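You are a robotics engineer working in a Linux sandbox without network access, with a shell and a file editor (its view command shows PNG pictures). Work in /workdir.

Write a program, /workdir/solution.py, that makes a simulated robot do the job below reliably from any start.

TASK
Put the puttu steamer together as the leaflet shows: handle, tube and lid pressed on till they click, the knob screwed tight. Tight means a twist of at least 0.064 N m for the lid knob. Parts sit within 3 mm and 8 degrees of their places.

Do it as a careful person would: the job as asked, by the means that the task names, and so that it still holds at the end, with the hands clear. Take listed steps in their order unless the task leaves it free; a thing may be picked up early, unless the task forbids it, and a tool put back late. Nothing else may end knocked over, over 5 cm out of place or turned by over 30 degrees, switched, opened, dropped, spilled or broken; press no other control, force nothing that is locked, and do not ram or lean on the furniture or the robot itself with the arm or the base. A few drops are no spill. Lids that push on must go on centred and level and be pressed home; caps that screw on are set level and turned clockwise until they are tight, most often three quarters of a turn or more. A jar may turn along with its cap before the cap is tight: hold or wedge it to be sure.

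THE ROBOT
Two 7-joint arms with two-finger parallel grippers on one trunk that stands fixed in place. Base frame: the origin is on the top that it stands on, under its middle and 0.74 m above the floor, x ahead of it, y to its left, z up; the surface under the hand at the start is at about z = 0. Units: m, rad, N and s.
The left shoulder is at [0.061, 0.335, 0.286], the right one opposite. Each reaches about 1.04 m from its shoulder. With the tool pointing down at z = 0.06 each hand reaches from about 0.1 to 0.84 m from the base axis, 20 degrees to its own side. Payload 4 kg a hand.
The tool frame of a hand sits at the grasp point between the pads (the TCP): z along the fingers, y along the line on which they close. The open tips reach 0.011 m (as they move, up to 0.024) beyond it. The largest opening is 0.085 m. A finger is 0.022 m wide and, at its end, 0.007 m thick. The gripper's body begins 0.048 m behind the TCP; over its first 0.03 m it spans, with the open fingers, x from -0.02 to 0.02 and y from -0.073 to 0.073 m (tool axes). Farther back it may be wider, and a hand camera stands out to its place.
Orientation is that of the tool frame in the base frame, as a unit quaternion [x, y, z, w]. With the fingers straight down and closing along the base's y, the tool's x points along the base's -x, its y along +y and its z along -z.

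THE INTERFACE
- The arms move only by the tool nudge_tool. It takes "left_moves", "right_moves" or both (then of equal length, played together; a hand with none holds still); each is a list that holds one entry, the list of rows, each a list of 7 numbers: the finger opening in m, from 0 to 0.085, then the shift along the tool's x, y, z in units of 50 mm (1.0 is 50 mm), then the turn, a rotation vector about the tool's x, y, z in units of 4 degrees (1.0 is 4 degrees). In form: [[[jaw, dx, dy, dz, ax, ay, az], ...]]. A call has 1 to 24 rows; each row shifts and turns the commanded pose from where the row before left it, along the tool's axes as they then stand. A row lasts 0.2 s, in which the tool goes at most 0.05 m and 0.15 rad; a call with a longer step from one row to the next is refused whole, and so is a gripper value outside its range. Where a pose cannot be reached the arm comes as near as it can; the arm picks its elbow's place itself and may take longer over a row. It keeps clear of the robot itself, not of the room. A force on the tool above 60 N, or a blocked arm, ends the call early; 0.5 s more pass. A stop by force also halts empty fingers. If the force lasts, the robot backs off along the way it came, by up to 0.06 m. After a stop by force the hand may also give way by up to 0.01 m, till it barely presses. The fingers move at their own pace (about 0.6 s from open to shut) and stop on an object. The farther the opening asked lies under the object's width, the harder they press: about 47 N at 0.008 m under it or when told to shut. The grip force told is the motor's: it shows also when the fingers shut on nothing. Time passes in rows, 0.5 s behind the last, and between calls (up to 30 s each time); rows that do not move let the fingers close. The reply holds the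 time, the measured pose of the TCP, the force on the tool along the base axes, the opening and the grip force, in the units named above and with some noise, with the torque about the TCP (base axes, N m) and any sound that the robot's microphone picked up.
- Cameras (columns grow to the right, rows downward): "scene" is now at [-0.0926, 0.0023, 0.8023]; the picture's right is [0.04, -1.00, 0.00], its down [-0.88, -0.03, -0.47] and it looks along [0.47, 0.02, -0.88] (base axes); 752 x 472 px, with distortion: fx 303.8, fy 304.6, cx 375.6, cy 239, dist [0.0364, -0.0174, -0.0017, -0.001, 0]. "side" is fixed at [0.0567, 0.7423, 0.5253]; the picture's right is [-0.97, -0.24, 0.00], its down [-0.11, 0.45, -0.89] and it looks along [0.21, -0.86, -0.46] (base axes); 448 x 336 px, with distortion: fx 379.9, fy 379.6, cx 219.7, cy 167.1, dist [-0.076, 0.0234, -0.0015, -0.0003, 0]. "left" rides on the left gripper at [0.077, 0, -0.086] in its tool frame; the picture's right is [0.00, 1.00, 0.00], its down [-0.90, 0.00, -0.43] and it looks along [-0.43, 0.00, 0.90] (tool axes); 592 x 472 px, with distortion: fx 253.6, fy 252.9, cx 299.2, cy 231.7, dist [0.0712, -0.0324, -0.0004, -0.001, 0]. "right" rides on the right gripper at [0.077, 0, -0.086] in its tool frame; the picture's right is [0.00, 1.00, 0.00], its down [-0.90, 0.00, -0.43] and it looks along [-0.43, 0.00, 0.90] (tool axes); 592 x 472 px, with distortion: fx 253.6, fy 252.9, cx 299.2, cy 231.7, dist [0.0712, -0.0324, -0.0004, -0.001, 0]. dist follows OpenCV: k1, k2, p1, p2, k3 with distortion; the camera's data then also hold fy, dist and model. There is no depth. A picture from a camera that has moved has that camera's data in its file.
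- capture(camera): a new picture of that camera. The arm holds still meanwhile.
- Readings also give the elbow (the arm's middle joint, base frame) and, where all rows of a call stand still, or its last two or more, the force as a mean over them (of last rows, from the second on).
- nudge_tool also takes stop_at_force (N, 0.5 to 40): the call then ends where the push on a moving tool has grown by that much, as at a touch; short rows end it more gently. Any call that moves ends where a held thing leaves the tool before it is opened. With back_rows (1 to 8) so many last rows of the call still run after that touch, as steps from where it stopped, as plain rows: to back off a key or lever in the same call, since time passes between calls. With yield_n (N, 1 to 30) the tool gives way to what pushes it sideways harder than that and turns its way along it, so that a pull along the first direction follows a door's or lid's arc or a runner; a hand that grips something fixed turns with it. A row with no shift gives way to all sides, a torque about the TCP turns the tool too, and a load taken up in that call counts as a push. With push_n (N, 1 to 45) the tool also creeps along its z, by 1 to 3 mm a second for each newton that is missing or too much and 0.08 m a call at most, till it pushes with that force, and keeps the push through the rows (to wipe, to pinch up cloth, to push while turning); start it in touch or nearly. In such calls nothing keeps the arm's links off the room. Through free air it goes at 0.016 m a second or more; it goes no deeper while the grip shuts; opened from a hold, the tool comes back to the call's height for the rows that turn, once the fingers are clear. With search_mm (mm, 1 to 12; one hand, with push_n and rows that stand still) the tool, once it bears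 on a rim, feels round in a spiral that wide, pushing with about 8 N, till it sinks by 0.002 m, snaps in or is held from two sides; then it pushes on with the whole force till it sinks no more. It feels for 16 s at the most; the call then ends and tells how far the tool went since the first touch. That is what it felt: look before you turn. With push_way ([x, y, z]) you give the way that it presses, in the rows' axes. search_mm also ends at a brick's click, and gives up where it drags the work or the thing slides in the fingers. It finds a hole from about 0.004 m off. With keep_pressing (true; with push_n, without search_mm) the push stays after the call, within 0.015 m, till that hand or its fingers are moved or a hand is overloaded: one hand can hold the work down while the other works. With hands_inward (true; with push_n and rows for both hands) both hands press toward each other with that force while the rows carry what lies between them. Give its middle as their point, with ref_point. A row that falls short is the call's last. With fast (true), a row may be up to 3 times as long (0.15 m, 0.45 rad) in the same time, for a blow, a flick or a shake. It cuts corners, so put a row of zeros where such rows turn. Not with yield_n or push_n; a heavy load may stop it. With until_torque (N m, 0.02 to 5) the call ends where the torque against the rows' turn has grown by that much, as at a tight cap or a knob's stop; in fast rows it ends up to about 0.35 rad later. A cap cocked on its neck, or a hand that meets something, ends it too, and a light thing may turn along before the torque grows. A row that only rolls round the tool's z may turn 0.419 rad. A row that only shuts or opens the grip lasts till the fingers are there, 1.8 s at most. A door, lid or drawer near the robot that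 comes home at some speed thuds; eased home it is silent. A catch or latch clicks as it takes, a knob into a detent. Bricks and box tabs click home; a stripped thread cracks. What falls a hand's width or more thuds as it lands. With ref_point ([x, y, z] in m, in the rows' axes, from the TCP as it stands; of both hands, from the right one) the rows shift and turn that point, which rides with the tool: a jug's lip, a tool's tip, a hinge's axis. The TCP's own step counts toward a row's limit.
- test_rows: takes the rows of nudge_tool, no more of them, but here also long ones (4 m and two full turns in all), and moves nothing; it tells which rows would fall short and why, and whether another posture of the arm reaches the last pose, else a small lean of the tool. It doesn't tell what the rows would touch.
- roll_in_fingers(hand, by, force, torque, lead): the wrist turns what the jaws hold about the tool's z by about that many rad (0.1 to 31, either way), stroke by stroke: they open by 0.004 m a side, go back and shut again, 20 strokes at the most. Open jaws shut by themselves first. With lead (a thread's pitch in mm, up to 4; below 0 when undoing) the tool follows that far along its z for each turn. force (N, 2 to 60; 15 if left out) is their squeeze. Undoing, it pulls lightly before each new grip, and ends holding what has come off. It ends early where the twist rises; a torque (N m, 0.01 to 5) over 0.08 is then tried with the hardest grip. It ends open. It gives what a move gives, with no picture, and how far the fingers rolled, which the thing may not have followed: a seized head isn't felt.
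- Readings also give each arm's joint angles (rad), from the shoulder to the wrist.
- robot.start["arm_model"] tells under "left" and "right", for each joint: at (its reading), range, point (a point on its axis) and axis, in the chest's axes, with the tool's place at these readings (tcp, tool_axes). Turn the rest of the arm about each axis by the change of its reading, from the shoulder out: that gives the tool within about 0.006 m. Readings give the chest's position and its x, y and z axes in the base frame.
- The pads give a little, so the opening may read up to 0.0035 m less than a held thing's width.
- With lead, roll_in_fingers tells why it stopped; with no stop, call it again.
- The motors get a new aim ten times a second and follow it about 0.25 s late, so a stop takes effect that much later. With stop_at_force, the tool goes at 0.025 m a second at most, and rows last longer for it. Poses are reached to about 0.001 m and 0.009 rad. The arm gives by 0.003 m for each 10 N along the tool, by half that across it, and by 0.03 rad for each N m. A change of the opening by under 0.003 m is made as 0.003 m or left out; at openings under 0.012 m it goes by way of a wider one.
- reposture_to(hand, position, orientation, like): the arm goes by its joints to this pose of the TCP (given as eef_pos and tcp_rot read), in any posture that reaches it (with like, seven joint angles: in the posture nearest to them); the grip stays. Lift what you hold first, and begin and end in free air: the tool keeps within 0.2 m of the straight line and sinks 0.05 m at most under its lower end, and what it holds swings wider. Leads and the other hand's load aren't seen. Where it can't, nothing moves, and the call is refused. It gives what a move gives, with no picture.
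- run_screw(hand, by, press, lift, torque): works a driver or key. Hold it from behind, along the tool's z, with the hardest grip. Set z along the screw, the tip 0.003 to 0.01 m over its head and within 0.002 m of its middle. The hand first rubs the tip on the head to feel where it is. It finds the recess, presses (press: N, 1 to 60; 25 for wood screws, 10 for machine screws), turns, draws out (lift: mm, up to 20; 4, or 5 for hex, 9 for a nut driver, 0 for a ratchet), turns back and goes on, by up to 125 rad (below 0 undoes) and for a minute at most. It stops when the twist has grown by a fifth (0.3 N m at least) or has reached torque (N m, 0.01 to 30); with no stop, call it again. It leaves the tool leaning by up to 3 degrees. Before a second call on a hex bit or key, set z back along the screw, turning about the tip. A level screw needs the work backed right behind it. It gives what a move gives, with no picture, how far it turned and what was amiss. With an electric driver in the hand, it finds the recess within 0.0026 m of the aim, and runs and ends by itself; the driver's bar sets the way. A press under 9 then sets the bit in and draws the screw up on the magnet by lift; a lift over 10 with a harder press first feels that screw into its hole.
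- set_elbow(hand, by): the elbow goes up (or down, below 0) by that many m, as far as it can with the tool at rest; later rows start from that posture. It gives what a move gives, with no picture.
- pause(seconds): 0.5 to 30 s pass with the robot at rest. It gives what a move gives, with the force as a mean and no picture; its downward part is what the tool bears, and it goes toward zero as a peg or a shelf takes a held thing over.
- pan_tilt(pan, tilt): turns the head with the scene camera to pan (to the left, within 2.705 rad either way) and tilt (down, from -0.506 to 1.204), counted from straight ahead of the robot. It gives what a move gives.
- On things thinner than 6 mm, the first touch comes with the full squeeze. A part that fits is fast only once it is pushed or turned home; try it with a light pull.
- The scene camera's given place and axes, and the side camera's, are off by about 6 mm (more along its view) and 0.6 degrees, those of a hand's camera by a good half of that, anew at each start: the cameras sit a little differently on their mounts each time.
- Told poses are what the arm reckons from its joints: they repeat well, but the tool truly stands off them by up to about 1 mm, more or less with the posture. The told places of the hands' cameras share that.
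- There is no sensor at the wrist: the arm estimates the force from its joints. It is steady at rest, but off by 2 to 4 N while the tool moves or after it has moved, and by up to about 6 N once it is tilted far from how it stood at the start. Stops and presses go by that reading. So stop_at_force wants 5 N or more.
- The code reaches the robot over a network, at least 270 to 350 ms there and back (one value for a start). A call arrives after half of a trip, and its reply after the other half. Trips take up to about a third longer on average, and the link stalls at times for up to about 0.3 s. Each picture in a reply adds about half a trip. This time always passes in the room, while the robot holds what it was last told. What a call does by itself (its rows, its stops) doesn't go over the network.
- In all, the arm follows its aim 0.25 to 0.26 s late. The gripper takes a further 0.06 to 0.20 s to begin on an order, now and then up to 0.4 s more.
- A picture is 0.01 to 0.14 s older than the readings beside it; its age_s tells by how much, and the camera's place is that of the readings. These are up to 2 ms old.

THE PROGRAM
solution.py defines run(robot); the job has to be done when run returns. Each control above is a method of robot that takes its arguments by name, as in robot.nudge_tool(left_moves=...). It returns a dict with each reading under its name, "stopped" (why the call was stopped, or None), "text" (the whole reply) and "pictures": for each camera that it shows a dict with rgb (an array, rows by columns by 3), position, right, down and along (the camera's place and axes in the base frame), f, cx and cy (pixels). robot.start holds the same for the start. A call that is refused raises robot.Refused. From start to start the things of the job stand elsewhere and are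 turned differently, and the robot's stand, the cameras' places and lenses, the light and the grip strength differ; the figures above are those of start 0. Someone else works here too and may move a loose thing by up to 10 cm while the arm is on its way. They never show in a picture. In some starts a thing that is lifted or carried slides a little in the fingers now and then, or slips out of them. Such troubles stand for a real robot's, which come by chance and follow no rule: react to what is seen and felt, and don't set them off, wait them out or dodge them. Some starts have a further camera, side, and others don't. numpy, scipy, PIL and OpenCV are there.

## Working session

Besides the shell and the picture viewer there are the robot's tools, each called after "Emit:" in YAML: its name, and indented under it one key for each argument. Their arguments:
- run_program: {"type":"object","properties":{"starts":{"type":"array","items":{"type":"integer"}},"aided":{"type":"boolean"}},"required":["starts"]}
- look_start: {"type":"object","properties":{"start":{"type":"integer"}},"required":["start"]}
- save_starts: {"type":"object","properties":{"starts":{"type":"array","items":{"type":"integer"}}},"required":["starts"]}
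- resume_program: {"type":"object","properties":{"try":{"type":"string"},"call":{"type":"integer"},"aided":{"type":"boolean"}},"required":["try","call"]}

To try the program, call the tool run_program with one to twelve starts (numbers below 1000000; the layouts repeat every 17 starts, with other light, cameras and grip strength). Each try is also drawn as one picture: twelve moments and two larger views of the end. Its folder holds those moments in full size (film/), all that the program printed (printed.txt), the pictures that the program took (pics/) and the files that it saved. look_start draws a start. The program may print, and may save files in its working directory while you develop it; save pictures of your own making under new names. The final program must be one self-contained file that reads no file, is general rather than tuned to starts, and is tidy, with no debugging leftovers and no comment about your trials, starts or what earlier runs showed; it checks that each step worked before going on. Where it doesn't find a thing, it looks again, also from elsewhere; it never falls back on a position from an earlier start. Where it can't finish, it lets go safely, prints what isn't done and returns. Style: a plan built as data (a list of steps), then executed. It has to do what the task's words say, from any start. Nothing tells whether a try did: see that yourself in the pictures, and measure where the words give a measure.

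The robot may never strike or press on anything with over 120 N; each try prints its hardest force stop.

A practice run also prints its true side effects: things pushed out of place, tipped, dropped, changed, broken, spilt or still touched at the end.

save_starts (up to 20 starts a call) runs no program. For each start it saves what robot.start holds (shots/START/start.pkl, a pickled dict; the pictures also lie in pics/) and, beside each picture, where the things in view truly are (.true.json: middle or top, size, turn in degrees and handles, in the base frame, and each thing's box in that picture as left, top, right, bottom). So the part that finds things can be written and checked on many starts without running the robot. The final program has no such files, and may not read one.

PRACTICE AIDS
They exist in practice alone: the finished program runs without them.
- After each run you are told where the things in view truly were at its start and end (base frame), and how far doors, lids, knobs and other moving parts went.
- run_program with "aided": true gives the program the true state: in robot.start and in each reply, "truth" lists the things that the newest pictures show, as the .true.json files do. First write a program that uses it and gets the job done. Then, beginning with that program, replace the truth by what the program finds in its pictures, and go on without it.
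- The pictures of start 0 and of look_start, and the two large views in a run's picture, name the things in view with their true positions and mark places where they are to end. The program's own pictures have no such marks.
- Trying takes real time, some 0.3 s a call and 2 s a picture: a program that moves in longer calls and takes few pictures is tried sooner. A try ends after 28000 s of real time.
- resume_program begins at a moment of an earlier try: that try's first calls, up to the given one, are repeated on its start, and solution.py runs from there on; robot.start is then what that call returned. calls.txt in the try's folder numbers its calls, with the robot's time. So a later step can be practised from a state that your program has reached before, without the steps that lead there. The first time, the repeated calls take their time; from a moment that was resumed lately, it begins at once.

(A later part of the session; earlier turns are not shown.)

```bash
cd /workdir; cat src/a_head.py src/b_solids.py src/c_parts.py
```

```text
import functools
import itertools
from collections import namedtuple

import cv2
import numpy as np
from scipy.spatial.distance import cdist
from scipy.spatial.transform import Rotation

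MM = 0.001
DEG = np.pi / 180
X, Y, Z = np.eye(3)
HANDS = ("left", "right")


# ---------------------------------------------------------------- rigid poses

def length(v):
    return np.sqrt(np.einsum("...i,...i", v, v))


def unit(v):
    v = np.asarray(v, float)
    return v / np.maximum(length(v), 1e-12)[..., None]


def pose(p=(0, 0, 0), R=None):
    T = np.eye(4)
    T[:3, 3] = p
    if R is not None:
        T[:3, :3] = R
    return T


def rotation(rotvec):
    return cv2.Rodrigues(np.asarray(rotvec, float).reshape(3, 1))[0]


def rotvec(R):
    return Rotation.from_matrix(R[:3, :3]).as_rotvec()


def turn(axis, angle):
    return pose(R=rotation(np.asarray(axis, float) * angle))


def twist(v):
    """The pose of a small motion: three shifts, then a rotation vector."""
    return pose(v[:3], rotation(v[3:6]))


def untwist(T):
    return np.r_[T[:3, 3], rotvec(T)]


def inverse(T):
    return pose(-T[:3, :3].T @ T[:3, 3], T[:3, :3].T)


def apply(T, points):
    return np.asarray(points) @ T[:3, :3].T + T[:3, 3]


def shifted(T, d):
    """One pose or a stack of them, moved by d in the base's axes."""
    T = np.array(T)
    T[..., :3, 3] += d
    return T


def angle_between(a, b):
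    return np.arccos(np.clip(np.sum(unit(a) * unit(b), axis=-1), -1, 1))


def swing(a, b):
    """The least rotation that takes direction a to direction b."""
    axis = np.cross(a, b)
    if length(axis) < 1e-9:
        axis = np.cross(a, X if abs(unit(a)[0]) < 0.9 else Y)
    return rotation(unit(axis) * angle_between(a, b))


def frame(z, x):
    """Axes whose z is given and whose x is as near to the given x as can be."""
    z = unit(z)
    y = unit(np.cross(z, x))
    return np.column_stack([np.cross(y, z), y, z])


def heading(angle):
    return np.array([np.cos(angle), np.sin(angle), 0.0])


def gap(A, B):
    """The distance and the angle between two poses."""
    return length(A[:3, 3] - B[:3, 3]), length(rotvec(A[:3, :3].T @ B[:3, :3]))


def between(A, B, s):
    R = A[:3, :3] @ rotation(s * rotvec(A[:3, :3].T @ B[:3, :3]))
    return pose((1 - s) * A[:3, 3] + s * B[:3, 3], R)


# ---------------------------------------------------------------- solids

class Outline:
    """A plane figure (loops of corners, in m, solid on their left) with its signed distance."""

    RIM = 25 * MM

    def __init__(self, *loops):
        self.loops = [np.asarray(loop, float) for loop in loops]
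        corners = np.vstack(self.loops)
        self.low, self.high = corners.min(0) - self.RIM, corners.max(0) + self.RIM
        self.cell = max(0.2 * MM, np.sqrt(np.prod(self.high - self.low)) / 500)
        solid = np.zeros(np.ceil((self.high - self.low) / self.cell).astype(int)[::-1] + 2, np.uint8)
        cv2.fillPoly(solid, [np.round((loop - self.low) / self.cell * 16).astype(np.int32)
                             for loop in self.loops], 1, shift=4)
        outside, inside = (cv2.distanceTransform(m, cv2.DIST_L2, cv2.DIST_MASK_PRECISE)
                           for m in (1 - solid, solid))
        self.table = np.where(solid, 1 - inside, outside) * self.cell

    def distance(self, q):
        near = np.clip(q, self.low, self.high)
        cell = ((near - self.low) / self.cell + 0.5).astype(int)
        d, beyond = self.table[cell[..., 1], cell[..., 0]], length(q - near)
        return np.where(beyond > 0, np.sqrt(d * d + beyond * (beyond + 2 * self.RIM)), d)


def outward(a, b):
    d = unit(b - a)
    return np.stack([d[..., 1], -d[..., 0]], -1)


def spaced(a, b, pitch):
    count = int(np.ceil(length(b - a) / pitch))
    return a + np.outer((np.arange(count) + 0.5) / count, b - a)


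class Lathe:
    """A solid of revolution about z, from the (radius, height) corners of its section in mm."""

    def __init__(self, section):
        self.a = np.array(section, float) * MM
        self.b = np.roll(self.a, -1, 0)
        self.outline = Outline(np.where(self.a[:, :1] > 0, self.a, self.a - [5 * MM, 0]))

    def distance(self, p):
        return self.outline.distance(np.stack([np.hypot(p[..., 0], p[..., 1]), p[..., 2]], -1))

    @functools.cache
    def lines(self, pitch):
        """Rows of (angle, radius, height, normals before and after) on the rims, and of points on the flanks."""
        rims, flanks = [], []
        normals = outward(self.a, self.b)
        for a, b, before, n in zip(self.a, self.b, np.roll(normals, 1, 0), normals):
            if a[0] > 0:
                angles = np.linspace(0, 2 * np.pi, max(12, int(2 * np.pi * a[0] / pitch)), endpoint=False)
                rims += [(angle, *a, *before, *n) for angle in angles]
            if min(a[0], b[0]) > 0 and n[0] > 0.1:
                flanks += [(*p, *n) for p in spaced(a, b, pitch)]
        return np.array(rims).T, np.array(flanks).T

    def edges(self, eye, pitch):
        """Points, directions and outward normals of the sharp rims, and of the outline seen from eye."""
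        (angle, r, z, ar, az, br, bz), (fr, fz, nr, nz) = self.lines(pitch)
        out = eye[0] * np.cos(angle) + eye[1] * np.sin(angle) - r
        grazed = (ar * out + az * (eye[2] - z)) * (br * out + bz * (eye[2] - z)) < 0
        keep = grazed | (ar * br + az * bz < np.cos(35 * DEG))
        found = [self.ring(angle[keep], r[keep], z[keep], unit(np.c_[ar + br, az + bz][keep]).T)]
        c = (nr * fr - nz * (eye[2] - fz)) / (nr * max(np.hypot(*eye[:2]), 1e-6))
        ok = abs(c) < 0.98
        for side in (-1, 1):
            angle = np.arctan2(eye[1], eye[0]) + side * np.arccos(c[ok])
            found.append(self.ring(angle, fr[ok], fz[ok], (nr[ok], nz[ok]), (-nz[ok], nr[ok])))
        return [np.vstack(column) for column in zip(*found)]

    @staticmethod
    def ring(angle, r, z, normal=(0, 0), way=None):
        c, s, one = np.cos(angle), np.sin(angle), np.ones_like(angle)
        along = (-s, c, 0 * one) if way is None else (way[0] * c, way[0] * s, way[1] * one)
        return [np.column_stack(v) for v in
                ((r * c, r * s, z * one), along, (normal[0] * c, normal[0] * s, normal[1] * one))]

    def skin(self, pitch):
        section = np.vstack([self.a] + [spaced(a, b, pitch) for a, b in zip(self.a, self.b) if a[0] + b[0] > 0])
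        return np.vstack([self.ring(np.linspace(0, 2 * np.pi, 1 + int(2 * np.pi * r / pitch), False), r, z)[0]
                          for r, z in section])


class Prism:
    """A plane figure (loops of corners in mm) drawn out along z between two heights in mm."""

    def __init__(self, loops, low, high):
        self.outline = Outline(*(np.array(loop, float) * MM for loop in loops))
        self.low, self.high = low * MM, high * MM

    def distance(self, p):
        flat = self.outline.distance(p[..., :2])
        tall = np.maximum(self.low - p[..., 2], p[..., 2] - self.high)
        return np.minimum(np.maximum(flat, tall), 0) + np.hypot(np.maximum(flat, 0), np.maximum(tall, 0))

    @functools.cache
    def lines(self, pitch):
        found = []
        for loop in self.outline.loops:
            for before, a, b in zip(np.roll(loop, 1, 0), loop, np.roll(loop, -1, 0)):
                n, m = np.r_[outward(a, b), 0], np.r_[outward(before, a), 0]
                lines = [(np.r_[a, self.low], np.r_[b, self.low], n - Z),
                         (np.r_[a, self.high], np.r_[b, self.high], n + Z)]
                if np.cross(m, n)[2] > 0.5:
                    lines.append((np.r_[a, self.low], np.r_[a, self.high], n + m))
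                found += [(p, unit(q1 - q0), unit(normal))
                          for q0, q1, normal in lines for p in spaced(q0, q1, pitch)]
        return list(np.array(found).transpose(1, 0, 2))

    def edges(self, eye, pitch):
        return self.lines(pitch)

    def skin(self, pitch):
        corners = np.vstack(self.outline.loops)
        spans = zip(np.r_[corners.min(0), self.low], np.r_[corners.max(0), self.high])
        grid = np.stack(np.meshgrid(*(np.linspace(a, b, 2 + int((b - a) / pitch)) for a, b in spans)), -1)
        grid = grid.reshape(-1, 3)
        return np.vstack([grid[abs(self.distance(grid) + pitch / 2) < pitch / 2 + self.outline.cell],
                          self.lines(pitch)[0]])


def rectangle(x0, x1, y0, y1):
    return [(x0, y0), (x1, y0), (x1, y1), (x0, y1)]


def block(x0, x1, y0, y1, z0, z1):
    return Prism([rectangle(x0, x1, y0, y1)], z0, z1)


class Moved:
    """A solid at a pose."""

    def __init__(self, solid, T):
        self.solid, self.T, self.back = solid, T, inverse(T)

    def distance(self, p):
        return self.solid.distance(apply(self.back, p))

    def edges(self, eye, pitch):
        points, ways, normals = self.solid.edges(apply(self.back, eye), pitch)
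        return apply(self.T, points), ways @ self.T[:3, :3].T, normals @ self.T[:3, :3].T

    def skin(self, pitch):
        return apply(self.T, self.solid.skin(pitch))


class Shape:
    """A rigid thing made of solids."""

    def __init__(self, *solids, pitch=4 * MM):
        self.solids, self.skins = solids, {}
        self.points = self.skin(pitch)
        self.centre = (self.points.min(0) + self.points.max(0)) / 2
        self.radius = length(self.points - self.centre).max() + MM

    def distance(self, p):
        return np.min([s.distance(p) for s in self.solids], 0)

    def edges(self, eye, pitch):
        return [np.vstack(column) for column in zip(*(s.edges(eye, pitch) for s in self.solids))]

    def skin(self, pitch):
        if pitch not in self.skins:
            self.skins[pitch] = np.vstack([s.skin(pitch) for s in self.solids])
        return self.skins[pitch]

    def hides(self, points, eye):
        """Which points have some of this shape between them and the eye (all in its own axes)."""
        way = unit(eye - points)
        mid = np.sum((self.centre - points) * way, 1)
        room = self.radius ** 2 - np.sum((self.centre - points) ** 2, 1) + mid ** 2
        half = np.sqrt(np.maximum(room, 0))
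        t, end = np.maximum(mid - half, 0), np.minimum(mid + half, length(eye - points))
        hidden = np.zeros(len(points), bool)
        live = np.flatnonzero((room > 0) & (t < end))
        for step in range(40):
            if not len(live):
                break
            d = self.distance(points[live] + way[live] * t[live, None])
            hidden[live] = d <= 0
            t[live] += np.maximum(d, (0.6 + 0.1 * step) * MM)
            live = live[(d > 0) & (t[live] < end[live])]
        return hidden


# ---------------------------------------------------------------- the steamer's parts (sizes in mm)

def pipe(inner, outer, height):
    return Lathe([(inner, 0), (outer, 0), (outer, height), (inner, height)])


SHAPES = {
    "pot": Shape(
        Lathe([(0, 0), (42, 0), (52, 6), (60, 14), (64, 24), (65, 34), (63.6, 44), (60.3, 54), (54, 64), (47.5, 72),
               (36, 79), (28, 82), (30, 82), (30, 87.5), (23, 87.5), (23, 112), (20.2, 112), (20.2, 85.5), (0, 85.5)]),
        block(59, 88, -9, 9, 52.5, 57.7), block(79.4, 84.4, -7, 7, 57.7, 75.6)),
    "handle": Shape(
        Prism([rectangle(-8, 8, -13, 13), rectangle(-2.9, 2.9, -7.4, 7.4)[::-1]], 0, 22),
        Prism([[(8, -8), (93, -12.1), (102, -7), (102, 7), (93, 12.1), (8, 8)]], 0, 16)),
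    "ring": Shape(pipe(23.2, 29, 9)),
    "disc": Shape(Lathe([(0, 0), (18.5, 0), (18.5, 6.7), (22.3, 6.7), (22.3, 9), (6, 9), (6, 25), (0, 25)])),
    "tube": Shape(Lathe([(23.4, 0), (26, 0), (26, 38), (28.4, 38), (28.4, 42.5), (26, 42.5), (26, 140), (23.4, 140)])),
    "sleeve": Shape(pipe(26.7, 30, 58)),
    "lid": Shape(Lathe([(26.4, 0), (29.4, 0), (29.4, 13), (2.5, 13), (2.5, 21), (0, 21), (0, 10), (26.4, 10)])),
    "knob": Shape(Lathe([(3, 0), (8, 0), (8, 10), (13, 10), (13, 22), (0, 22), (0, 9), (3, 9)])),
    "board": Shape(block(-85, 85, -125, 125, 0, 10), pitch=20 * MM),
    "leaflet": Shape(Moved(Prism([[(0, 0), (193, 0), (193, 265)]], -210, 210), turn(X, 90 * DEG)), pitch=20 * MM),
}
```

```bash
cd /workdir; cat src/d_kin.py src/e_hand.py src/f_room.py
```

```text
# ---------------------------------------------------------------- the arms' kinematics

def about(axis, angles):
    """Rotation matrices about one axis for an array of angles."""
    K = np.cross(np.eye(3), axis)
    return np.eye(3) + np.sin(angles)[:, None, None] * K + (1 - np.cos(angles))[:, None, None] * (K @ K)


def wrap(a):
    return (a + np.pi) % (2 * np.pi) - np.pi


class Chain:
    """A seven-joint arm whose joints turn about z and y in turn when it stands upright."""

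    def __init__(self, model, chest):
        self.points = apply(chest, model["point"])
        self.axes = unit(np.array(model["axis"]) @ chest[:3, :3].T)
        self.tool = chest @ pose(model["tcp"], frame(model["tool_axes"][2], model["tool_axes"][0]))
        self.low, self.high = np.array(model["range"]).T
        points, axes, tool = self.forward(-np.array([model["at"]]))
        self.points, self.axes, self.tool = points[0], axes[0], tool[0]
        self.signs = np.sign([axis @ (Y if k % 2 else Z) for k, axis in enumerate(self.axes)])
        self.shoulder = np.r_[self.points[0, :2], self.points[1, 2]]
        self.upper, self.lower, self.hand = np.diff(np.r_[self.points[1::2, 2], self.tool[2, 3]])

    def forward(self, q):
        """Joint places, joint axes and the tool's pose for each row of joint angles."""
        R, p = np.tile(np.eye(3), (len(q), 1, 1)), np.zeros((len(q), 3))
        points, axes = [], []
        for k in range(7):
            points.append(R @ self.points[k] + p)
            axes.append(R @ self.axes[k])
            R = R @ about(self.axes[k], q[:, k])
            p = points[-1] - R @ self.points[k]
        tool = np.tile(np.eye(4), (len(q), 1, 1))
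        tool[:, :3, :3], tool[:, :3, 3] = R @ self.tool[:3, :3], R @ self.tool[:3, 3] + p
        return np.stack(points, 1), np.stack(axes, 1), tool

    def settle(self, q, goals, rounds=5):
        """The postures nearest to q that reach the goals, and which of them do."""
        for k in range(rounds + 1):
            points, axes, tool = self.forward(q)
            spin = 0.5 * np.cross(tool[:, :3, :3], goals[:, :3, :3], axis=1).sum(2)
            error = np.c_[goals[:, :3, 3] - tool[:, :3, 3], spin]
            if k == rounds:
                return q, abs(error).max(1) < 1e-3
            J = np.concatenate([np.cross(axes, tool[:, None, :3, 3] - points), axes], 2)
            step = J @ np.linalg.solve(J.transpose(0, 2, 1) @ J + 2e-5 * np.eye(6), error[..., None])
            q = q + np.clip(step[..., 0], -0.4, 0.4)

    def solve(self, goals, swivel, flip):
        """Postures for the goals, the elbow swung from its top by swivel, the wrist bent by flip's sign."""
        reach = goals[:, :3, 3] - self.hand * goals[:, :3, 2] - self.shoulder
        d, way = np.linalg.norm(reach, axis=1), unit(reach)
        along = np.clip((self.upper ** 2 - self.lower ** 2 + d * d) / (2 * d), -self.upper, self.upper)
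        top = unit(Z - way * way[:, 2:])
        out = top * np.cos(swivel)[:, None] + np.cross(way, top) * np.sin(swivel)[:, None]
        elbow = way * along[:, None] + out * np.sqrt(self.upper ** 2 - along ** 2)[:, None]
        u, w = unit(elbow), unit(reach - elbow)
        hinge = np.cross(out, way) * self.signs[3]
        R = np.stack([np.cross(hinge, u), hinge, u], 2)
        front = np.where(np.sum(u[:, :2] * way[:, :2], 1) > 0, 1, -1)
        bend = angle_between(u, w) * self.signs[3]
        wrist = (R @ about(Y, bend)).transpose(0, 2, 1) @ goals[:, :3, :3] @ self.tool[:3, :3].T
        q = np.column_stack([*self.euler(R, front * self.signs[3]), bend, *self.euler(wrist, flip)])
        q, ok = self.settle(q * self.signs, goals)
        return wrap(q), ok

    @staticmethod
    def euler(R, sign):
        return (np.arctan2(sign * R[:, 1, 2], sign * R[:, 0, 2]), sign * np.arccos(np.clip(R[:, 2, 2], -1, 1)),
                np.arctan2(sign * R[:, 2, 1], -sign * R[:, 2, 0]))

    def slack(self, q):
        """How far each posture is from the nearest joint limit."""
        return np.minimum(q - self.low, self.high - q).min(-1)


# ---------------------------------------------------------------- the robot's bulk, as balls (x, y, z, radius)

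WIDEST = 0.085
LENS = pose((0.077, 0, -0.086), frame((-0.43, 0, 0.90), Y))


def beads(a, b, count):
    return np.linspace(a, b, count, dtype=float)


def fingertip(opening):
    """How far the fingertips reach beyond the TCP at this opening."""
    return np.sqrt(0.06 ** 2 - (opening / 2 - 0.005) ** 2) - 0.0358


@functools.cache
def hand_balls(opening):
    """The gripper with its camera and the wrist's last link, in the tool's axes."""
    s, tip = opening / 2 / MM, fingertip(opening) / MM
    swung = np.arctan2(tip + 32, s - 5) - np.arctan2(43, 37.5)
    knee = (30.6 + 31.7 * np.cos(swung - 0.12), -83 + 31.7 * np.sin(swung - 0.12))
    finger = [[(x, s + y, tip, 0) for x in (-11, -5.5, 0, 5.5, 11) for y in (0, 7)]]
    for x in (-7.5, 0, 7.5):
        finger.append(beads((x, s + 3.5, tip - 3.5, 3.5), (x, s + 3.5, tip - 33, 3.5), 6))
    for side in (-1, 1):
        finger += [beads((2 * side, s + 7, tip - 21, 6), (5 * side, s + 15, tip - 44, 9), 3),
                   beads((13 * side, s + 8, tip - 45, 7), (13 * side, 13, -72, 7), 5),
                   beads((7 * side, s + 25, tip - 51, 8), (7 * side, *knee, 9), 5)]
    finger = np.vstack(finger)
    body = [[(0, y, -80, 23) for y in (-22, 0, 22)], beads((0, 0, -108, 41), (0, 0, -255, 42), 6),
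            [(-44, y, z, 15) for y in (-8, 8) for z in (-86, -104)], beads((40, 0, -102, 9), (65, 0, -102, 9), 3),
            beads((80, 0, -93, 19), (86, 0, -105, 19), 2), [(54, y, -146, 21) for y in (-32, -11, 11, 32)]]
    return np.vstack([finger, finger * (1, -1, 1, 1), *body]) * MM


def arm_balls(joints):
    """The upper arm and the forearm, from the joints' places of each posture."""
    shoulder, elbow, wrist = joints[:, 1, None], joints[:, 3, None], joints[:, 5, None]
    centres = np.concatenate([shoulder + np.linspace(0.2, 1, 7)[:, None] * (elbow - shoulder),
                              elbow + np.linspace(1 / 6, 1, 6)[:, None] * (wrist - elbow)], 1)
    radii = np.array([66, 66, 62, 62, 62, 66, 68, 62, 55, 48, 46, 54, 58]) * MM
    return np.concatenate([centres, np.broadcast_to(radii[:, None], (len(joints), len(radii), 1))], 2)


def carried(tools, balls):
    """Balls given in the tool's axes, for each of the tool's poses."""
    centres = balls[:, :3] @ tools[:, :3, :3].transpose(0, 2, 1) + tools[:, None, :3, 3]
    return np.concatenate([centres, np.broadcast_to(balls[:, 3:], (len(tools), len(balls), 1))], 2)


def foot_balls(chain):
    return beads((*chain.shoulder[:2], 0.03, 0.056), (*chain.shoulder, 0.066), 7)


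MAST = np.vstack([[(0, 0, 0.03, 0.06), (0.035, 0, 0.12, 0.045), (-0.08, 0, 0.82, 0.11)],
                  beads((-0.01, 0, 0.1, 0.045), (-0.06, 0, 0.75, 0.045), 14)])


# ---------------------------------------------------------------- what is known of the room

class Trouble(Exception):
    """Something went wrong that a fresh attempt may mend."""


class Room:
    """The table's bounds and the poses of what stands on it."""

    SHELF_DEPTH, SHELF_HEIGHT = 0.37, 0.76

    def __init__(self):
        self.back, self.right, self.left = 0.62, -0.55, 0.6
        self.floor = 0.0
        self.boards = []
        self.poses = {}
        self.mounted = {}
        self.lost = {}
        self.steamer = SHAPES["pot"]

    def mount(self, name, place):
        """Count a part to the steamer, at a place in the pot's axes, or (with None) no longer."""
        self.poses.pop(name, None)
        self.mounted.pop(name, None)
        if place is not None:
            self.mounted[name] = place
        self.steamer = Shape(SHAPES["pot"], *(Moved(SHAPES[n], T) for n, T in self.mounted.items()))

    def shape(self, name):
        return self.steamer if name == "pot" else SHAPES[name]

    def things(self, but=()):
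        named = [*self.poses.items(), *(("board", T) for T in self.boards)]
        return [(name, self.shape(name), T) for name, T in named if name not in but]

    def ground(self, p):
        """The height of the table or of a board under these points."""
        height = np.zeros(p.shape[:-1])
        for T in self.boards:
            height[SHAPES["board"].distance(apply(inverse(T), p) * (1, 1, 0) + 5 * MM * Z) <= 0] = 10 * MM
        return height

    def clearance(self, balls, but=()):
        """How far each set of balls is from the table, the walls, the wall shelf and the things."""
        (x, y, z), r = np.moveaxis(balls[..., :3], -1, 0), balls[..., 3]
        shelf = np.maximum(self.back - self.SHELF_DEPTH - x, self.SHELF_HEIGHT - z)
        d = np.minimum.reduce([z - self.floor, self.back - x, y - self.right, self.left - y, shelf]) - r
        for name, shape, T in self.things(but):
            near = length(balls[..., :3] - apply(T, shape.centre)) - r < shape.radius + 0.05
            apart = shape.distance(apply(inverse(T), balls[near][:, :3])) - r[near]
            d[near] = np.minimum(d[near], apart - (10 * MM if name == "leaflet" else 0))
        return np.minimum(d.min(-1), 0.05)


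def apart(balls, others):
    """How far each set of balls is from the other balls (0.05 m at most)."""
    d = np.full(balls.shape[:-1], 0.05)
    for group in np.array_split(others, 1 + len(others) // 12):
        centre = group[:, :3].mean(0)
        size = (length(group[:, :3] - centre) + group[:, 3]).max()
        near = length(balls[..., :3] - centre) - balls[..., 3] < size + 0.05
        close = balls[near]
        gaps = cdist(close[:, :3], group[:, :3]) - group[:, 3] - close[:, 3:]
        d[near] = np.minimum(d[near], gaps.min(1))
    return d.min(-1)
```

```bash
cd /workdir; cat src/g_arm.py
```

```text
# ---------------------------------------------------------------- moving the arms

class Dropped(Trouble):
    """The held part left the fingers."""


Load = namedtuple("Load", "name place")
Reach = namedtuple("Reach", "cost q")


class Arm:
    """One arm: its readings, what it holds, and moves that keep clear of the room and the other arm."""

    SWIVELS = (0.0, 0.35, -0.35, 0.7, -0.7, 1.1, -1.1)
    ROOMY = 0.02

    def __init__(self, rig, hand):
        self.rig, self.room, self.hand = rig, rig.room, hand
        start = rig.robot.start
        self.chain = Chain(start["arm_model"][hand], pose(start["chest position"], np.array(start["chest axes"]).T))
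        self.side = np.sign(self.chain.shoulder[1])
        self.jaw, self.load, self.busy = WIDEST, None, False
        rest = pose((0.30, self.side * 0.37, 0.33), frame(-Z, heading(self.side * 30 * DEG)))
        self.rest = self.chain.solve(rest[None], np.zeros(1), np.ones(1))[0][0]

    other = property(lambda self: next(a for a in self.rig.arms if a is not self))
    q = property(lambda self: np.array(self.reading("joint angles")))
    tool = property(lambda self: pose(self.reading("eef_pos"), Rotation.from_quat(self.reading("tcp_rot")).as_matrix()))
    width = property(lambda self: self.reading("gripper_width"))

    def reading(self, name):
        return self.rig.readings[f"{self.hand}_{name}"]

    def bulk(self, opening=None, load=None):
        """The hand's balls in the tool's axes, with what it holds."""
        if opening is None:
            opening, load = self.width, self.load
        balls = hand_balls(round(opening, 3))
        if load is None:
            return balls
        skin = apply(load.place, SHAPES[load.name].skin(12 * MM))
        return np.vstack([balls, np.c_[skin, np.full(len(skin), 2 * MM)]])

    def balls(self, q=None):
        """All of the arm's balls in the base's axes: as it stands, or empty-handed in a posture."""
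        joints, _, tools = self.chain.forward((self.q if q is None else q)[None])
        hand = carried(self.tool[None], self.bulk()) if q is None else carried(tools, self.bulk(WIDEST))
        return np.vstack([arm_balls(joints)[0], hand[0]])

    def obstacles(self, as_it_stands=False):
        """The rest of the robot; the other arm is taken to be at rest unless it has work to do."""
        other = self.other
        return np.vstack([self.rig.fixed, other.balls(None if as_it_stands or other.busy else other.rest)])

    def link_room(self, joints, tools, obstacles):
        """The clearance of the upper arm and the forearm, also from the hand."""
        links = arm_balls(joints)
        palm = tools[:, None, :3, 3] - tools[:, None, :3, 2] * np.array([0.02, 0.09, 0.16])[:, None]
        fold = (length(palm[:, :, None] - links[:, None, :6, :3]) - 0.15).min((1, 2))
        return np.minimum.reduce([self.room.clearance(links), apart(links[:, 2:], obstacles), fold])

    def hand_room(self, tools, bulk, obstacles, but=()):
        balls = carried(tools, bulk)
        return np.minimum(self.room.clearance(balls, but), apart(balls, obstacles))

    def reach(self, goals, also=(), obstacles=None, since=None):
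        """For each goal the cheapest posture that can go on through the poses in also, and its cost."""
        obstacles = self.obstacles() if obstacles is None else obstacles
        choices = np.array(list(itertools.product(range(len(goals)), self.SWIVELS, (1, -1)))).reshape(-1, 3)
        index = choices[:, 0].astype(int)
        q, ok = self.chain.solve(goals[index], choices[:, 1], choices[:, 2])
        worst = np.full(len(q), np.inf)
        going = q.copy()
        for stage in (goals, *also):
            live = np.flatnonzero(ok)
            going[live], there = self.chain.settle(going[live], stage[index[live]], 0 if stage is goals else 5)
            joints, _, tools = self.chain.forward(going[live])
            margin = np.minimum((self.chain.slack(going[live]) - 0.06) / 0.25,
                                (self.link_room(joints, tools, obstacles) - self.ROOMY) / 0.03)
            ok[live] = there & (margin > 0) & (abs(going[live, 5]) > 0.15)
            worst[live] = np.minimum(worst[live], margin)
        way = abs(q - (self.q if since is None else since))
        cost = 0.5 * way.max(1) + 0.1 * way.sum(1) + 0.8 * choices[:, 1] ** 2 + 2 * np.clip(1 - worst, 0, 1)
        cost = np.where(ok, cost, np.inf).reshape(len(goals), 2 * len(self.SWIVELS))
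        return Reach(cost.min(1), q[cost.argmin(1) + cost.shape[1] * np.arange(len(goals))])

    def route(self, goal):
        """Postures that lead from here to the goal through free air, or None."""
        bulk, obstacles = self.bulk(), self.obstacles(True)

        def room(q):
            joints, _, tools = self.chain.forward(q)
            return np.minimum(self.link_room(joints, tools, obstacles), self.hand_room(tools, bulk, obstacles))

        ends = np.array([self.q, goal])
        at_ends = room(ends)
        if at_ends[1] < 0:
            return None

        def free(a, b):
            q = np.linspace(a, b, 2 + int(abs(b - a) @ (25, 25, 20, 20, 15, 15, 5)))
            needed = np.clip(at_ends - 2 * MM + 0.05 * abs(q[:, None] - ends).max(2), None, self.ROOMY).min(1)
            return all((room(q[k::4]) > needed[k::4]).all() for k in (1, 3, 2, 0) if k < len(q))

        return connect(*ends, free, self.chain.low + 0.08, self.chain.high - 0.08, self.rig.dice)

    def travel(self, goal, onward=None):
        """Go by the joints to a posture; the other arm makes way, also for the onward poses of the tool."""
        other = self.other
        if not other.busy and abs(other.q - other.rest).max() > 0.05:
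            wanted = self.balls(goal)[None]
            if onward is not None:
                wanted = np.concatenate([wanted[0], *carried(np.array(onward), self.bulk())])[None]
            if apart(wanted, other.balls())[0] < 0.04 or self.route(goal) is None:
                other.park()
        self.follow(self.route(goal))

    def park(self):
        if abs(self.q - self.rest).max() > 0.05:
            self.follow(self.route(self.rest))

    def follow(self, route):
        if route is None:
            raise Trouble(f"the {self.hand} arm finds no free way")
        for a, b in zip(route, route[1:]):
            for q in np.linspace(a, b, 2 + int(abs(b - a).max() / 0.9))[1:]:
                self.swing_to(q)

    def swing_to(self, q, splits=2):
        T = self.chain.forward(q[None])[2][0]
        try:
            self.call("reposture_to", hand=self.hand, position=T[:3, 3].tolist(), like=q.tolist(),
                      orientation=Rotation.from_matrix(T[:3, :3]).as_quat().tolist())
        except self.rig.robot.Refused as refusal:
            if not splits:
                raise Trouble(f"the {self.hand} arm refuses a move: {refusal}")
            self.swing_to((self.q + q) / 2, splits - 1)
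            self.swing_to(q, splits - 1)

    def move(self, goal, step=0.02, still=0, **options):
        """Take the tool straight to a pose; tells whether a touch ended the move."""
        start = self.tool
        distance, angle = gap(start, goal)
        count = int(max(1, np.ceil(distance / step), np.ceil(angle / 0.1)))
        poses = [between(start, goal, k / count) for k in range(count + 1)]
        steps = [untwist(inverse(a) @ b) for a, b in zip(poses, poses[1:])] + [np.zeros(6)] * still
        rows = [[float(self.jaw), *(v[:3] / 0.05).tolist(), *(v[3:] / (4 * DEG)).tolist()] for v in steps]
        return any(self.call("nudge_tool", **{f"{self.hand}_moves": [rows[k:k + 24]]}, **options)
                   for k in range(0, len(rows), 24))

    def grip(self, opening):
        self.jaw = opening
        self.move(self.tool)

    def call(self, control, **arguments):
        """Run a control; tells whether it ended at a touch, and raises where it ended badly."""
        reply = self.rig.call(control, **arguments)
        stopped = reply["stopped"] or ""
        if "left the tool" in stopped and self.load is None:
            return False
        if "left the tool" in stopped:
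            name, self.load = self.load.name, None
            self.room.lost[name] = self.tool[:3, 3]
            raise Dropped(f"the {name} left the fingers")
        faults = [key for key in reply if "out of reach" in key or "leant on" in key]
        if faults or (stopped and "changed by as much" not in stopped):
            raise Trouble(f"the {self.hand} arm stopped: {stopped or faults[0]}")
        return bool(stopped)


def connect(start, goal, free, low, high, dice):
    """Grow two trees of postures till they meet, then cut the corners of the way found."""
    if free(start, goal):
        return [start, goal]
    trees = [[[start]], [[goal]]]
    for k in range(600):
        mine, theirs = trees[k % 2], trees[1 - k % 2]
        aim = np.clip(start + dice.random() * (goal - start) + dice.normal(0, 0.3 + k / 400, 7), low, high)
        branch = min(mine, key=lambda way: length(way[-1] - aim))
        tip = branch[-1] + (aim - branch[-1]) * min(1, dice.uniform(0.15, 0.9) / length(aim - branch[-1]))
        if not free(branch[-1], tip):
            continue
        mine.append(branch + [tip])
        meet = min(theirs, key=lambda way: length(way[-1] - tip))
        if free(tip, meet[-1]):
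            way = (mine[-1] + meet[::-1])[::1 if k % 2 == 0 else -1]
            short = [0]
            while short[-1] < len(way) - 1:
                here = short[-1]
                short.append(next(j for j in range(len(way) - 1, here, -1) if j == here + 1 or free(way[here], way[j])))
            return [way[j] for j in short]
    return None


class Rig:
    """The robot's two arms, its newest readings and the sounds that it has heard."""

    def __init__(self, robot, room):
        self.robot, self.room = robot, room
        self.readings, self.sounds = dict(robot.start), []
        self.dice = np.random.default_rng(0)
        self.arms = [Arm(self, hand) for hand in HANDS]
        self.fixed = np.vstack([MAST, *(foot_balls(arm.chain) for arm in self.arms)])

    def call(self, control, **arguments):
        reply = getattr(self.robot, control)(**arguments)
        self.readings.update(reply)
        if reply.get("heard"):
            self.sounds.append(str(reply["heard"]))
        return reply
```

```bash
cd /workdir; cat dev/meas.py dev/mont.py dev/lib1.py dev/x.sh; ls shots/0 shots/0/pics; cat shots/0/pics/000_scene.true.json | head -80; ls /tmp/*.py
```

```text
import sys,pickle,glob,json
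exec(open('/workdir/src/a_head.py').read())
np.set_printoptions(precision=2,suppress=True,linewidth=200)
from scipy.optimize import least_squares
class V:
    def __init__(s,pic,cam,name=''):
        s.cam=cam;s.name=name;s.rgb=pic['rgb'];s.T0=pose(pic['position'],np.column_stack([pic['right'],pic['down'],pic['along']]))
        u,_,vt=np.linalg.svd(s.T0[:3,:3]);s.T0[:3,:3]=u@vt;s.T=s.T0
        s.f=np.array([pic['f'],pic['fy']]);s.c=np.array([pic['cx'],pic['cy']]);s.d=pic['dist']
        s.im=cv2.GaussianBlur(s.rgb.astype(np.float32),(0,0),0.6)
    def proj(s,P,T=None):
        q=apply(inverse(s.T if T is None else T),P);x=q[...,0]/q[...,2];y=q[...,1]/q[...,2];r=x*x+y*y;k1,k2,p1,p2,k3=s.d
        g=1+k1*r+k2*r*r
        return np.stack([x*g+2*p1*x*y+p2*(r+2*x*x),y*g+p1*(r+2*y*y)+2*p2*x*y],-1)*s.f+s.c
    def ray(s,uv):
        K=np.array([[s.f[0],0,s.c[0]],[0,s.f[1],s.c[1]],[0,0,1]])
        n=cv2.undistortPoints(np.array(uv,float).reshape(-1,1,2),K,np.array(s.d,float)).reshape(-1,2)
        return unit(np.c_[n,np.ones(len(n))]@s.T[:3,:3].T)
def load(f):
    r=pickle.load(open(f,'rb'));(c,p),=r['pictures'].items();return V(p,c,f.split('/')[-1][:-4])
import sys
from PIL import Image, ImageDraw
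def mont(files,out='/tmp/m.png',cols=3,crop=None,scale=1):
    ims=[Image.open(f).convert('RGB') for f in files]
    if crop: ims=[m.crop(crop) for m in ims]
    if scale!=1: ims=[m.resize((int(m.width*scale),int(m.height*scale)),Image.BICUBIC) for m in ims]
    w=max(m.width for m in ims);h=max(m.height for m in ims)
    W=Image.new('RGB',(w*cols,h*((len(ims)+cols-1)//cols)))
    for i,(m,f) in enumerate(zip(ims,files)):
        ImageDraw.Draw(m).text((3,3),'/'.join(f.split('/')[-2:]),fill=(255,255,0)); W.paste(m,((i%cols)*w,(i//cols)*h))
    W.save(out)
if __name__=='__main__':
    import argparse
    a=argparse.ArgumentParser();a.add_argument('f',nargs='+');a.add_argument('-o',default='/tmp/m.png');a.add_argument('-c',type=int,default=3);a.add_argument('--crop');a.add_argument('-s',type=float,default=1)
    a=a.parse_args();mont(a.f,a.o,a.c,tuple(map(int,a.crop.split(','))) if a.crop else None,a.s)
import pickle
from PIL import Image
np.set_printoptions(precision=2,suppress=True,linewidth=200)
def tool(p,x,z=-Z): return pose(p,frame(z,x))
def tip(w): return 0.011+np.sqrt(0.0571**2-(w/2-0.005)**2)-0.043
class Bot:
    def __init__(b,robot):
        s=robot.start;b.r=robot;b.last=s;b.jaw={h:min(.085,s[h+'_gripper_width']) if s[h+'_finger_force']<5 else 0 for h in HANDS}
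        am=s.get('arm_model') or pickle.load(open('/workdir/shots/0/start.pkl','rb'))['arm_model']
        b.C={h:Chain(am[h],pose((0,0,0.2858))) for h in HANDS};b.cmd={h:b.T(h) for h in HANDS}
    def T(b,h): return pose(b.last[h+'_eef_pos'],Rotation.from_quat(b.last[h+'_tcp_rot']).as_matrix())
    mute=False
    def say(b,h,what,T=None):
        if b.mute and not b.last['stopped']: return
        L=b.last;extra={k:v for k,v in L.items() if not (k.startswith(('left_','right_','chest','head','stopped')) or k in('text','time_s','pictures','truth','stopped','arm_model') or 'allow' in k)}
        print(f"{L['time_s']:.0f} {h[0]} {what} p",np.array(L[h+'_eef_pos'])*1e3,'' if T is None else f"err {(b.T(h)-T)[:3,3]*1e3} {gap(b.T(h),T)[1]/DEG:.1f}",'F',L[h+'_ft_force'],'M',L[h+'_torque'],'w',L[h+'_gripper_width'],L[h+'_finger_force'],(L['stopped'] or '')[:70],extra or '')
    def goto(b,h,T,sw=None):
        sws=np.array([0,.2,-.2,.4,-.4,.6,-.6,.9,-.9]) if sw is None else np.array([sw])
        q,ok=b.C[h].solve(np.repeat(T[None],len(sws),0),sws,np.ones(len(sws)));ok&=b.C[h].slack(q)>0.08
        assert ok.any(),q
        q0=np.array(b.last[h+'_joint angles']);q1=q[ok][0];n=int(np.ceil(abs(q1-q0).max()/0.8))
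        for k in range(1,n+1):
            qk=q0+(q1-q0)*k/n;Tk=T if k==n else b.C[h].forward(qk[None])[2][0]
            try: b.last=b.r.reposture_to(hand=h,position=Tk[:3,3].tolist(),orientation=Rotation.from_matrix(Tk[:3,:3]).as_quat().tolist(),like=qk.tolist());b.cmd[h]=Tk
            except b.r.Refused as e: print('refused',k,n,q0,q1,qk,Tk[:3,3],e);raise
            if b.last['stopped']: b.say(h,'goto',T);raise SystemError('stopped')
    def line(b,h,T,jaw=None,step=0.02,still=0,quiet=False,**kw):
        A=b.cmd[h];d,a=gap(A,T);n=int(max(1,np.ceil(d/step),np.ceil(a/0.12)));rows=[]
        if jaw is not None: b.jaw[h]=jaw
        for k in range(n):
            v=untwist(inverse(between(A,T,k/n))@between(A,T,(k+1)/n));rows.append([float(b.jaw[h]),*(v[:3]/0.05).tolist(),*(v[3:]/DEG/4).tolist()])
        rows+=[[float(b.jaw[h]),0,0,0,0,0,0]]*still
        for i in range(0,len(rows),24):
            b.last=b.r.nudge_tool(**{h+'_moves':[rows[i:i+24]]},**kw)
            if b.last['stopped']: break
        b.cmd[h]=b.T(h) if b.last['stopped'] or 'push_n' in kw or 'yield_n' in kw else T
        if not quiet or b.last['stopped']: b.say(h,f'line {[k for k in kw if k!="push_way"] or ""}',T)
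        if any('out of reach' in k for k in b.last): b.say(h,'short');raise ValueError('short')
        if b.last['stopped'] and not kw: print(b.last['stopped']);raise SystemError('stopped')
    def up(b,h,d,**kw): b.line(h,shifted(b.cmd[h],Z*d),**kw)
    def grip(b,h,w): b.line(h,b.cmd[h],w)
    def shot(b,cam,name):
        r=b.r.capture(camera=cam);Image.fromarray(r['pictures'][cam]['rgb']).save(f'{name}.png');r['state']=b.last;pickle.dump(r,open(f'{name}.pkl','wb'));return r
    def truth(b,*names):
        for t in b.r.capture(camera='scene')['truth']:
            if any(n in t['name'] for n in names): print('   TRUE',t['name'],t['centre'],t['yaw'],t['tilt'],t['foot_top_z'])
    def where(b,name,cam='scene'):
        return np.array([t for t in b.r.capture(camera=cam)['truth'] if name in t['name']][0]['centre'])
    def thing(b,name,cam='scene'):
        return [t for t in b.r.capture(camera=cam)['truth'] if name in t['name']][0]
POT=np.array([0.2375,-0.027,0]);U=heading(-108.4*DEG)
#!/bin/bash
cd /workdir; cat src/a_head.py src/d_kin.py dev/lib1.py - > solution.py
shots/0:
pics
start.pkl

shots/0/pics:
000_left.json
000_left.png
000_left.true.json
000_right.json
000_right.png
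000_right.true.json
000_scene.json
000_scene.png
000_scene.true.json
000_side.json
000_side.png
000_side.true.json
{"time_s": 0.0, "things": [{"name": "puttu pot", "centre": [0.234, -0.038, 0.056], "size": [0.153, 0.13, 0.112], "yaw": -108.0, "tilt": 0, "foot_top_z": [0.0, 0.112], "box": [368, 246, 424, 292]}, {"name": "gasket ring", "centre": [0.334, 0.18, 0.015], "size": [0.058, 0.058, 0.009], "yaw": 72.0, "tilt": 0, "foot_top_z": [0.01, 0.019], "box": [312, 231, 332, 249]}, {"name": "steam disc", "centre": [0.249, 0.257, 0.023], "size": [0.045, 0.045, 0.025], "yaw": -41.0, "tilt": 0, "foot_top_z": [0.01, 0.035], "box": [282, 257, 299, 272]}, {"name": "wooden grip sleeve", "centre": [0.435, -0.218, 0.039], "size": [0.06, 0.06, 0.058], "yaw": 47.0, "tilt": 0, "foot_top_z": [0.01, 0.068], "box": [444, 196, 468, 223]}, {"name": "puttu tube", "centre": [0.453, 0.073, 0.028], "size": [0.057, 0.057, 0.14], "yaw": -77.0, "tilt": 91, "foot_top_z": [-0.011, 0.067], "box": [349, 182, 372, 228]}, {"name": "tube lid", "centre": [0.373, -0.331, 0.021], "size": [0.059, 0.059, 0.021], "yaw": 37.0, "tilt": 0, "foot_top_z": [0.01, 0.031], "box": [483, 223, 505, 242]}, {"name": "lid knob", "centre": [0.293, -0.267, 0.021], "size": [0.026, 0.026, 0.022], "yaw": -111.0, "tilt": 0, "foot_top_z": [0.01, 0.032], "box": [471, 250, 482, 259]}, {"name": "pot handle", "centre": [0.21, -0.313, 0.021], "size": [0.11, 0.026, 0.022], "yaw": -178.0, "tilt": 0, "foot_top_z": [0.01, 0.032], "box": [487, 263, 506, 305]}, {"name": "puttu steamer leaflet", "centre": [0.609, -0.179, 0.133], "size": [0.42, 0.193, 0.265], "yaw": -85.0, "tilt": 0, "foot_top_z": [0.0, 0.265], "box": [374, 89, 527, 199]}, {"name": "parts board", "centre": [0.324, -0.257, 0.005], "size": [0.17, 0.25, 0.01], "yaw": -89.0, "tilt":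 0, "foot_top_z": [0.0, 0.01], "box": [438, 212, 507, 290]}, {"name": "parts board", "centre": [0.338, 0.238, 0.005], "size": [0.17, 0.25, 0.01], "yaw": -93.0, "tilt": 0, "foot_top_z": [0.0, 0.01], "box": [264, 203, 338, 282]}]}/tmp/a.py
/tmp/ba.py
/tmp/k.py
/tmp/ortho.py
/tmp/shapes.py
```

View /workdir/start0/pics/000_scene.png

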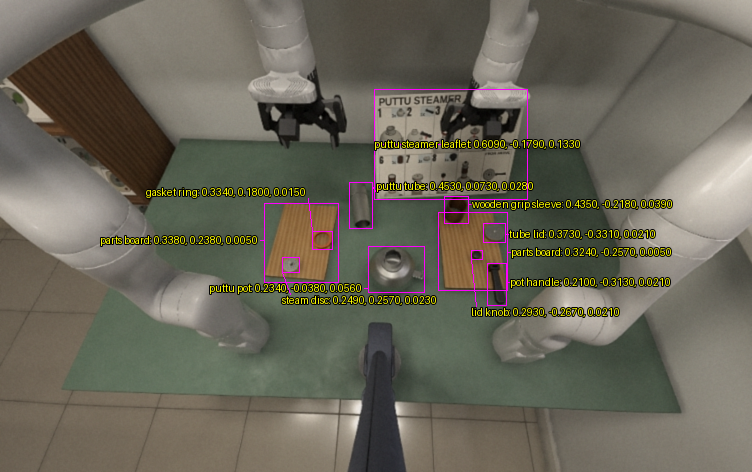

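```bash
cd /workdir; python dev/mont.py $(for i in 0 1 2 3 4 5 6 7 8; do echo shots/$i/pics/000_scene.png; done) -c 3 --crop 200,80,580,350 -s 1.5 -o /tmp/m.png; python dev/mont.py $(for i in 9 10 11 12 13 14 15 16; do echo shots/$i/pics/000_scene.png; done) -c 3 --crop 200,80,580,350 -s 1.5 -o /tmp/m2.png; cat /tmp/shapes.py
```

```text
exec(open('/workdir/dev/meas.py').read())
exec(open('/workdir/src/b_solids.py').read())
from PIL import Image
mount=pickle.load(open('/tmp/mount0.pkl','rb'))*1e-3
def views(pat):
    vs=[load(f) for f in sorted(glob.glob(f'/workdir/runs/003_start0/{pat}.pkl'))]
    for v in vs: v.T=v.T0@twist(mount[:6] if v.cam=='left' else mount[6:])
    return vs
def pot(q):
    body=[(0,0),(q['b0'],0),(q['b1'],6),(q['b2'],14),(q['b3'],24),(q['b4'],34),(q['b5'],44),(q['b6'],54),(q['b7'],64),(q['b8'],72),(q['b9'],78),(q['lr']-2,q['l0']),(q['lr'],q['l0']),(q['lr'],q['l1']),(q['no'],q['l1']),(q['no'],q['top']),(q['ni'],q['top']),(q['ni'],q['nb']),(0,q['nb'])]
    return [Lathe(body),block(q['x0'],q['x1'],-q['w'],q['w'],q['z0'],q['z1']),block(q['t0'],q['t1'],-q['tw'],q['tw'],q['z1'],q['z2'])]
def handle(q):
    return [Prism([rectangle(-q['h0'],q['h1'],-q['hw'],q['hw']),rectangle(-q['sx'],q['sx'],-q['sy'],q['sy'])[::-1]],q['hz0'],q['hz']),
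       Prism([[(q['h1'],-q['w0']),(q['x1'],-q['w1']),(q['x2'],-q['w2']),(q['x2'],q['w2']),(q['x1'],q['w1']),(q['h1'],q['w0'])]],q['z0'],q['z1'])]
S=dict(
 pot=('pot*',pot,dict(b0=42,b1=52,b2=59,b3=63.5,b4=65,b5=64,b6=60.5,b7=53,b8=45,b9=36,l0=82,l1=85,lr=30,no=22.5,ni=19.5,top=112,nb=86,x0=61,x1=88,w=8,z0=51,z1=55,t0=79,t1=84,tw=7,z2=73),(0.2376,-0.027,0),-108,0),
 handle=('handle*',handle,dict(h0=8,h1=8,hw=13,sx=3,sy=7.5,hz0=0,hz=22,w0=9,w1=13,w2=7,x1=92,x2=102,z0=0,z1=17),(0.257,-0.3114,0.01),-178,0),
 ring=('ring*',lambda q:[Lathe([(q['i'],0),(q['o'],0),(q['o'],q['h']),(q['i'],q['h'])])],dict(i=23,o=29,h=9),(0.334,0.18,0.01),0,0),
 sleeve=('sleeve*',lambda q:[Lathe([(q['i'],0),(q['o'],0),(q['o'],q['h']),(q['i'],q['h'])])],dict(i=26.5,o=30,h=58),(0.435,-0.218,0.01),0,0),
 lid=('lid*',lambda q:[Lathe([(26,0),(q['o'],0),(q['o'],q['h']),(q['s'],q['h']),(q['s'],q['t']),(0,q['t']),(0,10),(26,10)])],dict(o=29.5,h=13,s=2.5,t=21),(0.373,-0.331,0.01),0,0),
 disc=('disc*',lambda q:[Lathe([(0,0),(q['i'],0),(q['i'],q['l']),(q['o'],q['l']),(q['o'],q['h']),(q['s'],q['h']),(q['s'],q['t']),(0,q['t'])])],dict(i=18,l=6,o=22.5,h=9,s=6,t=25),(0.249,0.257,0.01),0,0),
 tube=('tube*',lambda q:[Lathe([(q['i'],0),(q['o'],0),(q['o'],q['b0']),(q['b'],q['b0']),(q['b'],q['b1']),(q['o'],q['b1']),(q['o'],q['t']),(q['i'],q['t'])])],dict(i=23,o=26,b=28.5,b0=38,b1=42,t=140),(0.521,0.0887,0.029),-77,91),
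)
def match(v,P,Tn,L):
    uv=v.proj(P);t=unit(v.proj(P+Tn*1e-4)-uv);n=np.c_[-t[:,1],t[:,0]];s=np.arange(-L-1,L+1.01,0.25)
    g=0
    for k in (-1,0,1):
        m=(uv[:,None]+n[:,None]*s[None,:,None]+k*t[:,None]).astype(np.float32);g=g+cv2.remap(v.im,m[...,0],m[...,1],cv2.INTER_CUBIC)/3
    d=np.linalg.norm(g[:,4:]-g[:,:-4],axis=2);s=s[2:-2]
    pk=(d[:,1:-1]>=d[:,:-2])&(d[:,1:-1]>d[:,2:])&(d[:,1:-1]>5);sc=np.where(pk,np.sqrt(d[:,1:-1])*np.exp(-(s[1:-1]/L)**2*2),0);k=sc.argmax(1);i=np.arange(len(k))
    a,b,c=d[i,k],d[i,k+1],d[i,k+2];off=s[k+1]+0.125*(a-c)/np.minimum(a-2*b+c,-1e-6)
    ok=(sc.max(1)>0)&~((uv[:,1]>275)&(abs(uv[:,0]-299)>75))&(uv>3).all(1)&(uv<(588,468)).all(1)
    return uv+n*off[:,None],n,ok,uv
def fit(name,fixed=()):
    pat,mk,q,p,yaw,tilt=S[name];vs=views(pat);T=pose(p)@turn(Z,yaw*DEG)@turn(X,tilt*DEG);keys=[k for k in q if k not in fixed];q0=dict(q);q=dict(q)
    corr=np.zeros((len(vs),6))
    for L in (5,4,3,2.5,2,2,1.5,1.5):
        sh=Shape(*mk(q));J=[];r=[];ov=[]
        sh2=[mk({**q,k:q[k]+1e-4}) for k in keys]
        for iv,v in enumerate(vs):
            C=v.T@twist(corr[iv]);T_=v.T;v.T=C;eye=apply(inverse(T),C[:3,3]);P,D,N=sh.edges(eye,1.5001e-3);vis=~sh.hides(P+N*5e-4,eye)
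            tg,n,ok,uv=match(v,apply(T,P),D@T[:3,:3].T,L);ok&=vis;f=lambda uv:np.sum((uv-tg)*n,1)[ok]
            r0=f(uv);Jv=np.zeros((ok.sum(),len(keys)+6+6*len(vs)))
            for j,s2 in enumerate(sh2):
                P2=np.vstack([s.edges(eye,1.5001e-3)[0] for s in s2])
                if len(P2)==len(P): Jv[:,j]=(f(v.proj(apply(T,P2)))-r0)/1e-4
            for j in range(6):
                Jv[:,len(keys)+j]=(f(v.proj(apply(twist(np.eye(6)[j]*1e-6)@pose(R=T[:3,:3]),P)+T[:3,3]))-r0)/1e-3
                Jv[:,len(keys)+6+6*iv+j]=(f(v.proj(apply(T,P),C@twist(np.eye(6)[j]*1e-6)))-r0)/1e-3
            J.append(Jv);r.append(r0);ov.append((uv,vis,ok));v.T=T_
        J=np.vstack(J);r=np.concatenate(r);dx=np.zeros(J.shape[1])
        pw=np.r_[np.full(len(keys),0.3),1e-2,1e-2,5 if name!='tube' else 1e-2,*([5,5] if name!='tube' else [1e-3]*2),1e-3,np.tile([3,3,3,2,2,2],len(vs))]
        x0=np.r_[[q[k]-q0[k] for k in keys],0,0,(T[2,3]-p[2])*1e3,0,0,0,corr.ravel()*1e3]
        for _ in range(8):
            e=r+J@dx;w=1/(1+(e/(L/4))**2)**2;H=(J.T*w)@J+np.diag(pw**2);dx=-np.linalg.solve(H,(J.T*w)@r+pw**2*x0)
        for j,k in enumerate(keys): q[k]+=dx[j]
        d=dx[len(keys):]*1e-3;T=pose(T[:3,3]+d[:3],rotation(d[3:6])@T[:3,:3]);corr+=d[6:].reshape(-1,6)
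    sd=np.sqrt(np.diag(np.linalg.inv(H)))
    print(name,T[:3,3]*1e3,T[:3,2],np.degrees(np.arctan2(T[1,0],T[0,0])),' '.join(f'{k}={q[k]:.1f}({s:.1f})' for k,s in zip(keys,sd)),'res',np.median(abs(r)))
    out=[]
    for v,(uv,vis,ok) in zip(vs,ov):
        c=(uv[vis].min(0)+uv[vis].max(0))/2;h=max(np.ptp(uv[vis],axis=0))/2+8;k=250/h
        im=cv2.warpAffine(v.rgb,np.array([[k,0,250-k*c[0]],[0,k,250-k*c[1]]]),(500,500),flags=cv2.INTER_CUBIC);im=(255*(im/255)**0.7).astype(np.uint8)
        for u,o in zip(uv[vis],ok[vis]): cv2.circle(im,tuple(np.round((u-c)*k+250).astype(int)),1,(0,255,0) if o else (255,0,0),-1)
        out.append(im)
    return out
o=[]
for n in sys.argv[1:]: o+=fit(n)
while len(o)%4: o.append(o[0]*0)
Image.fromarray(np.vstack([np.hstack(o[i:i+4]) for i in range(0,len(o),4)])).save('/tmp/m.png')
```

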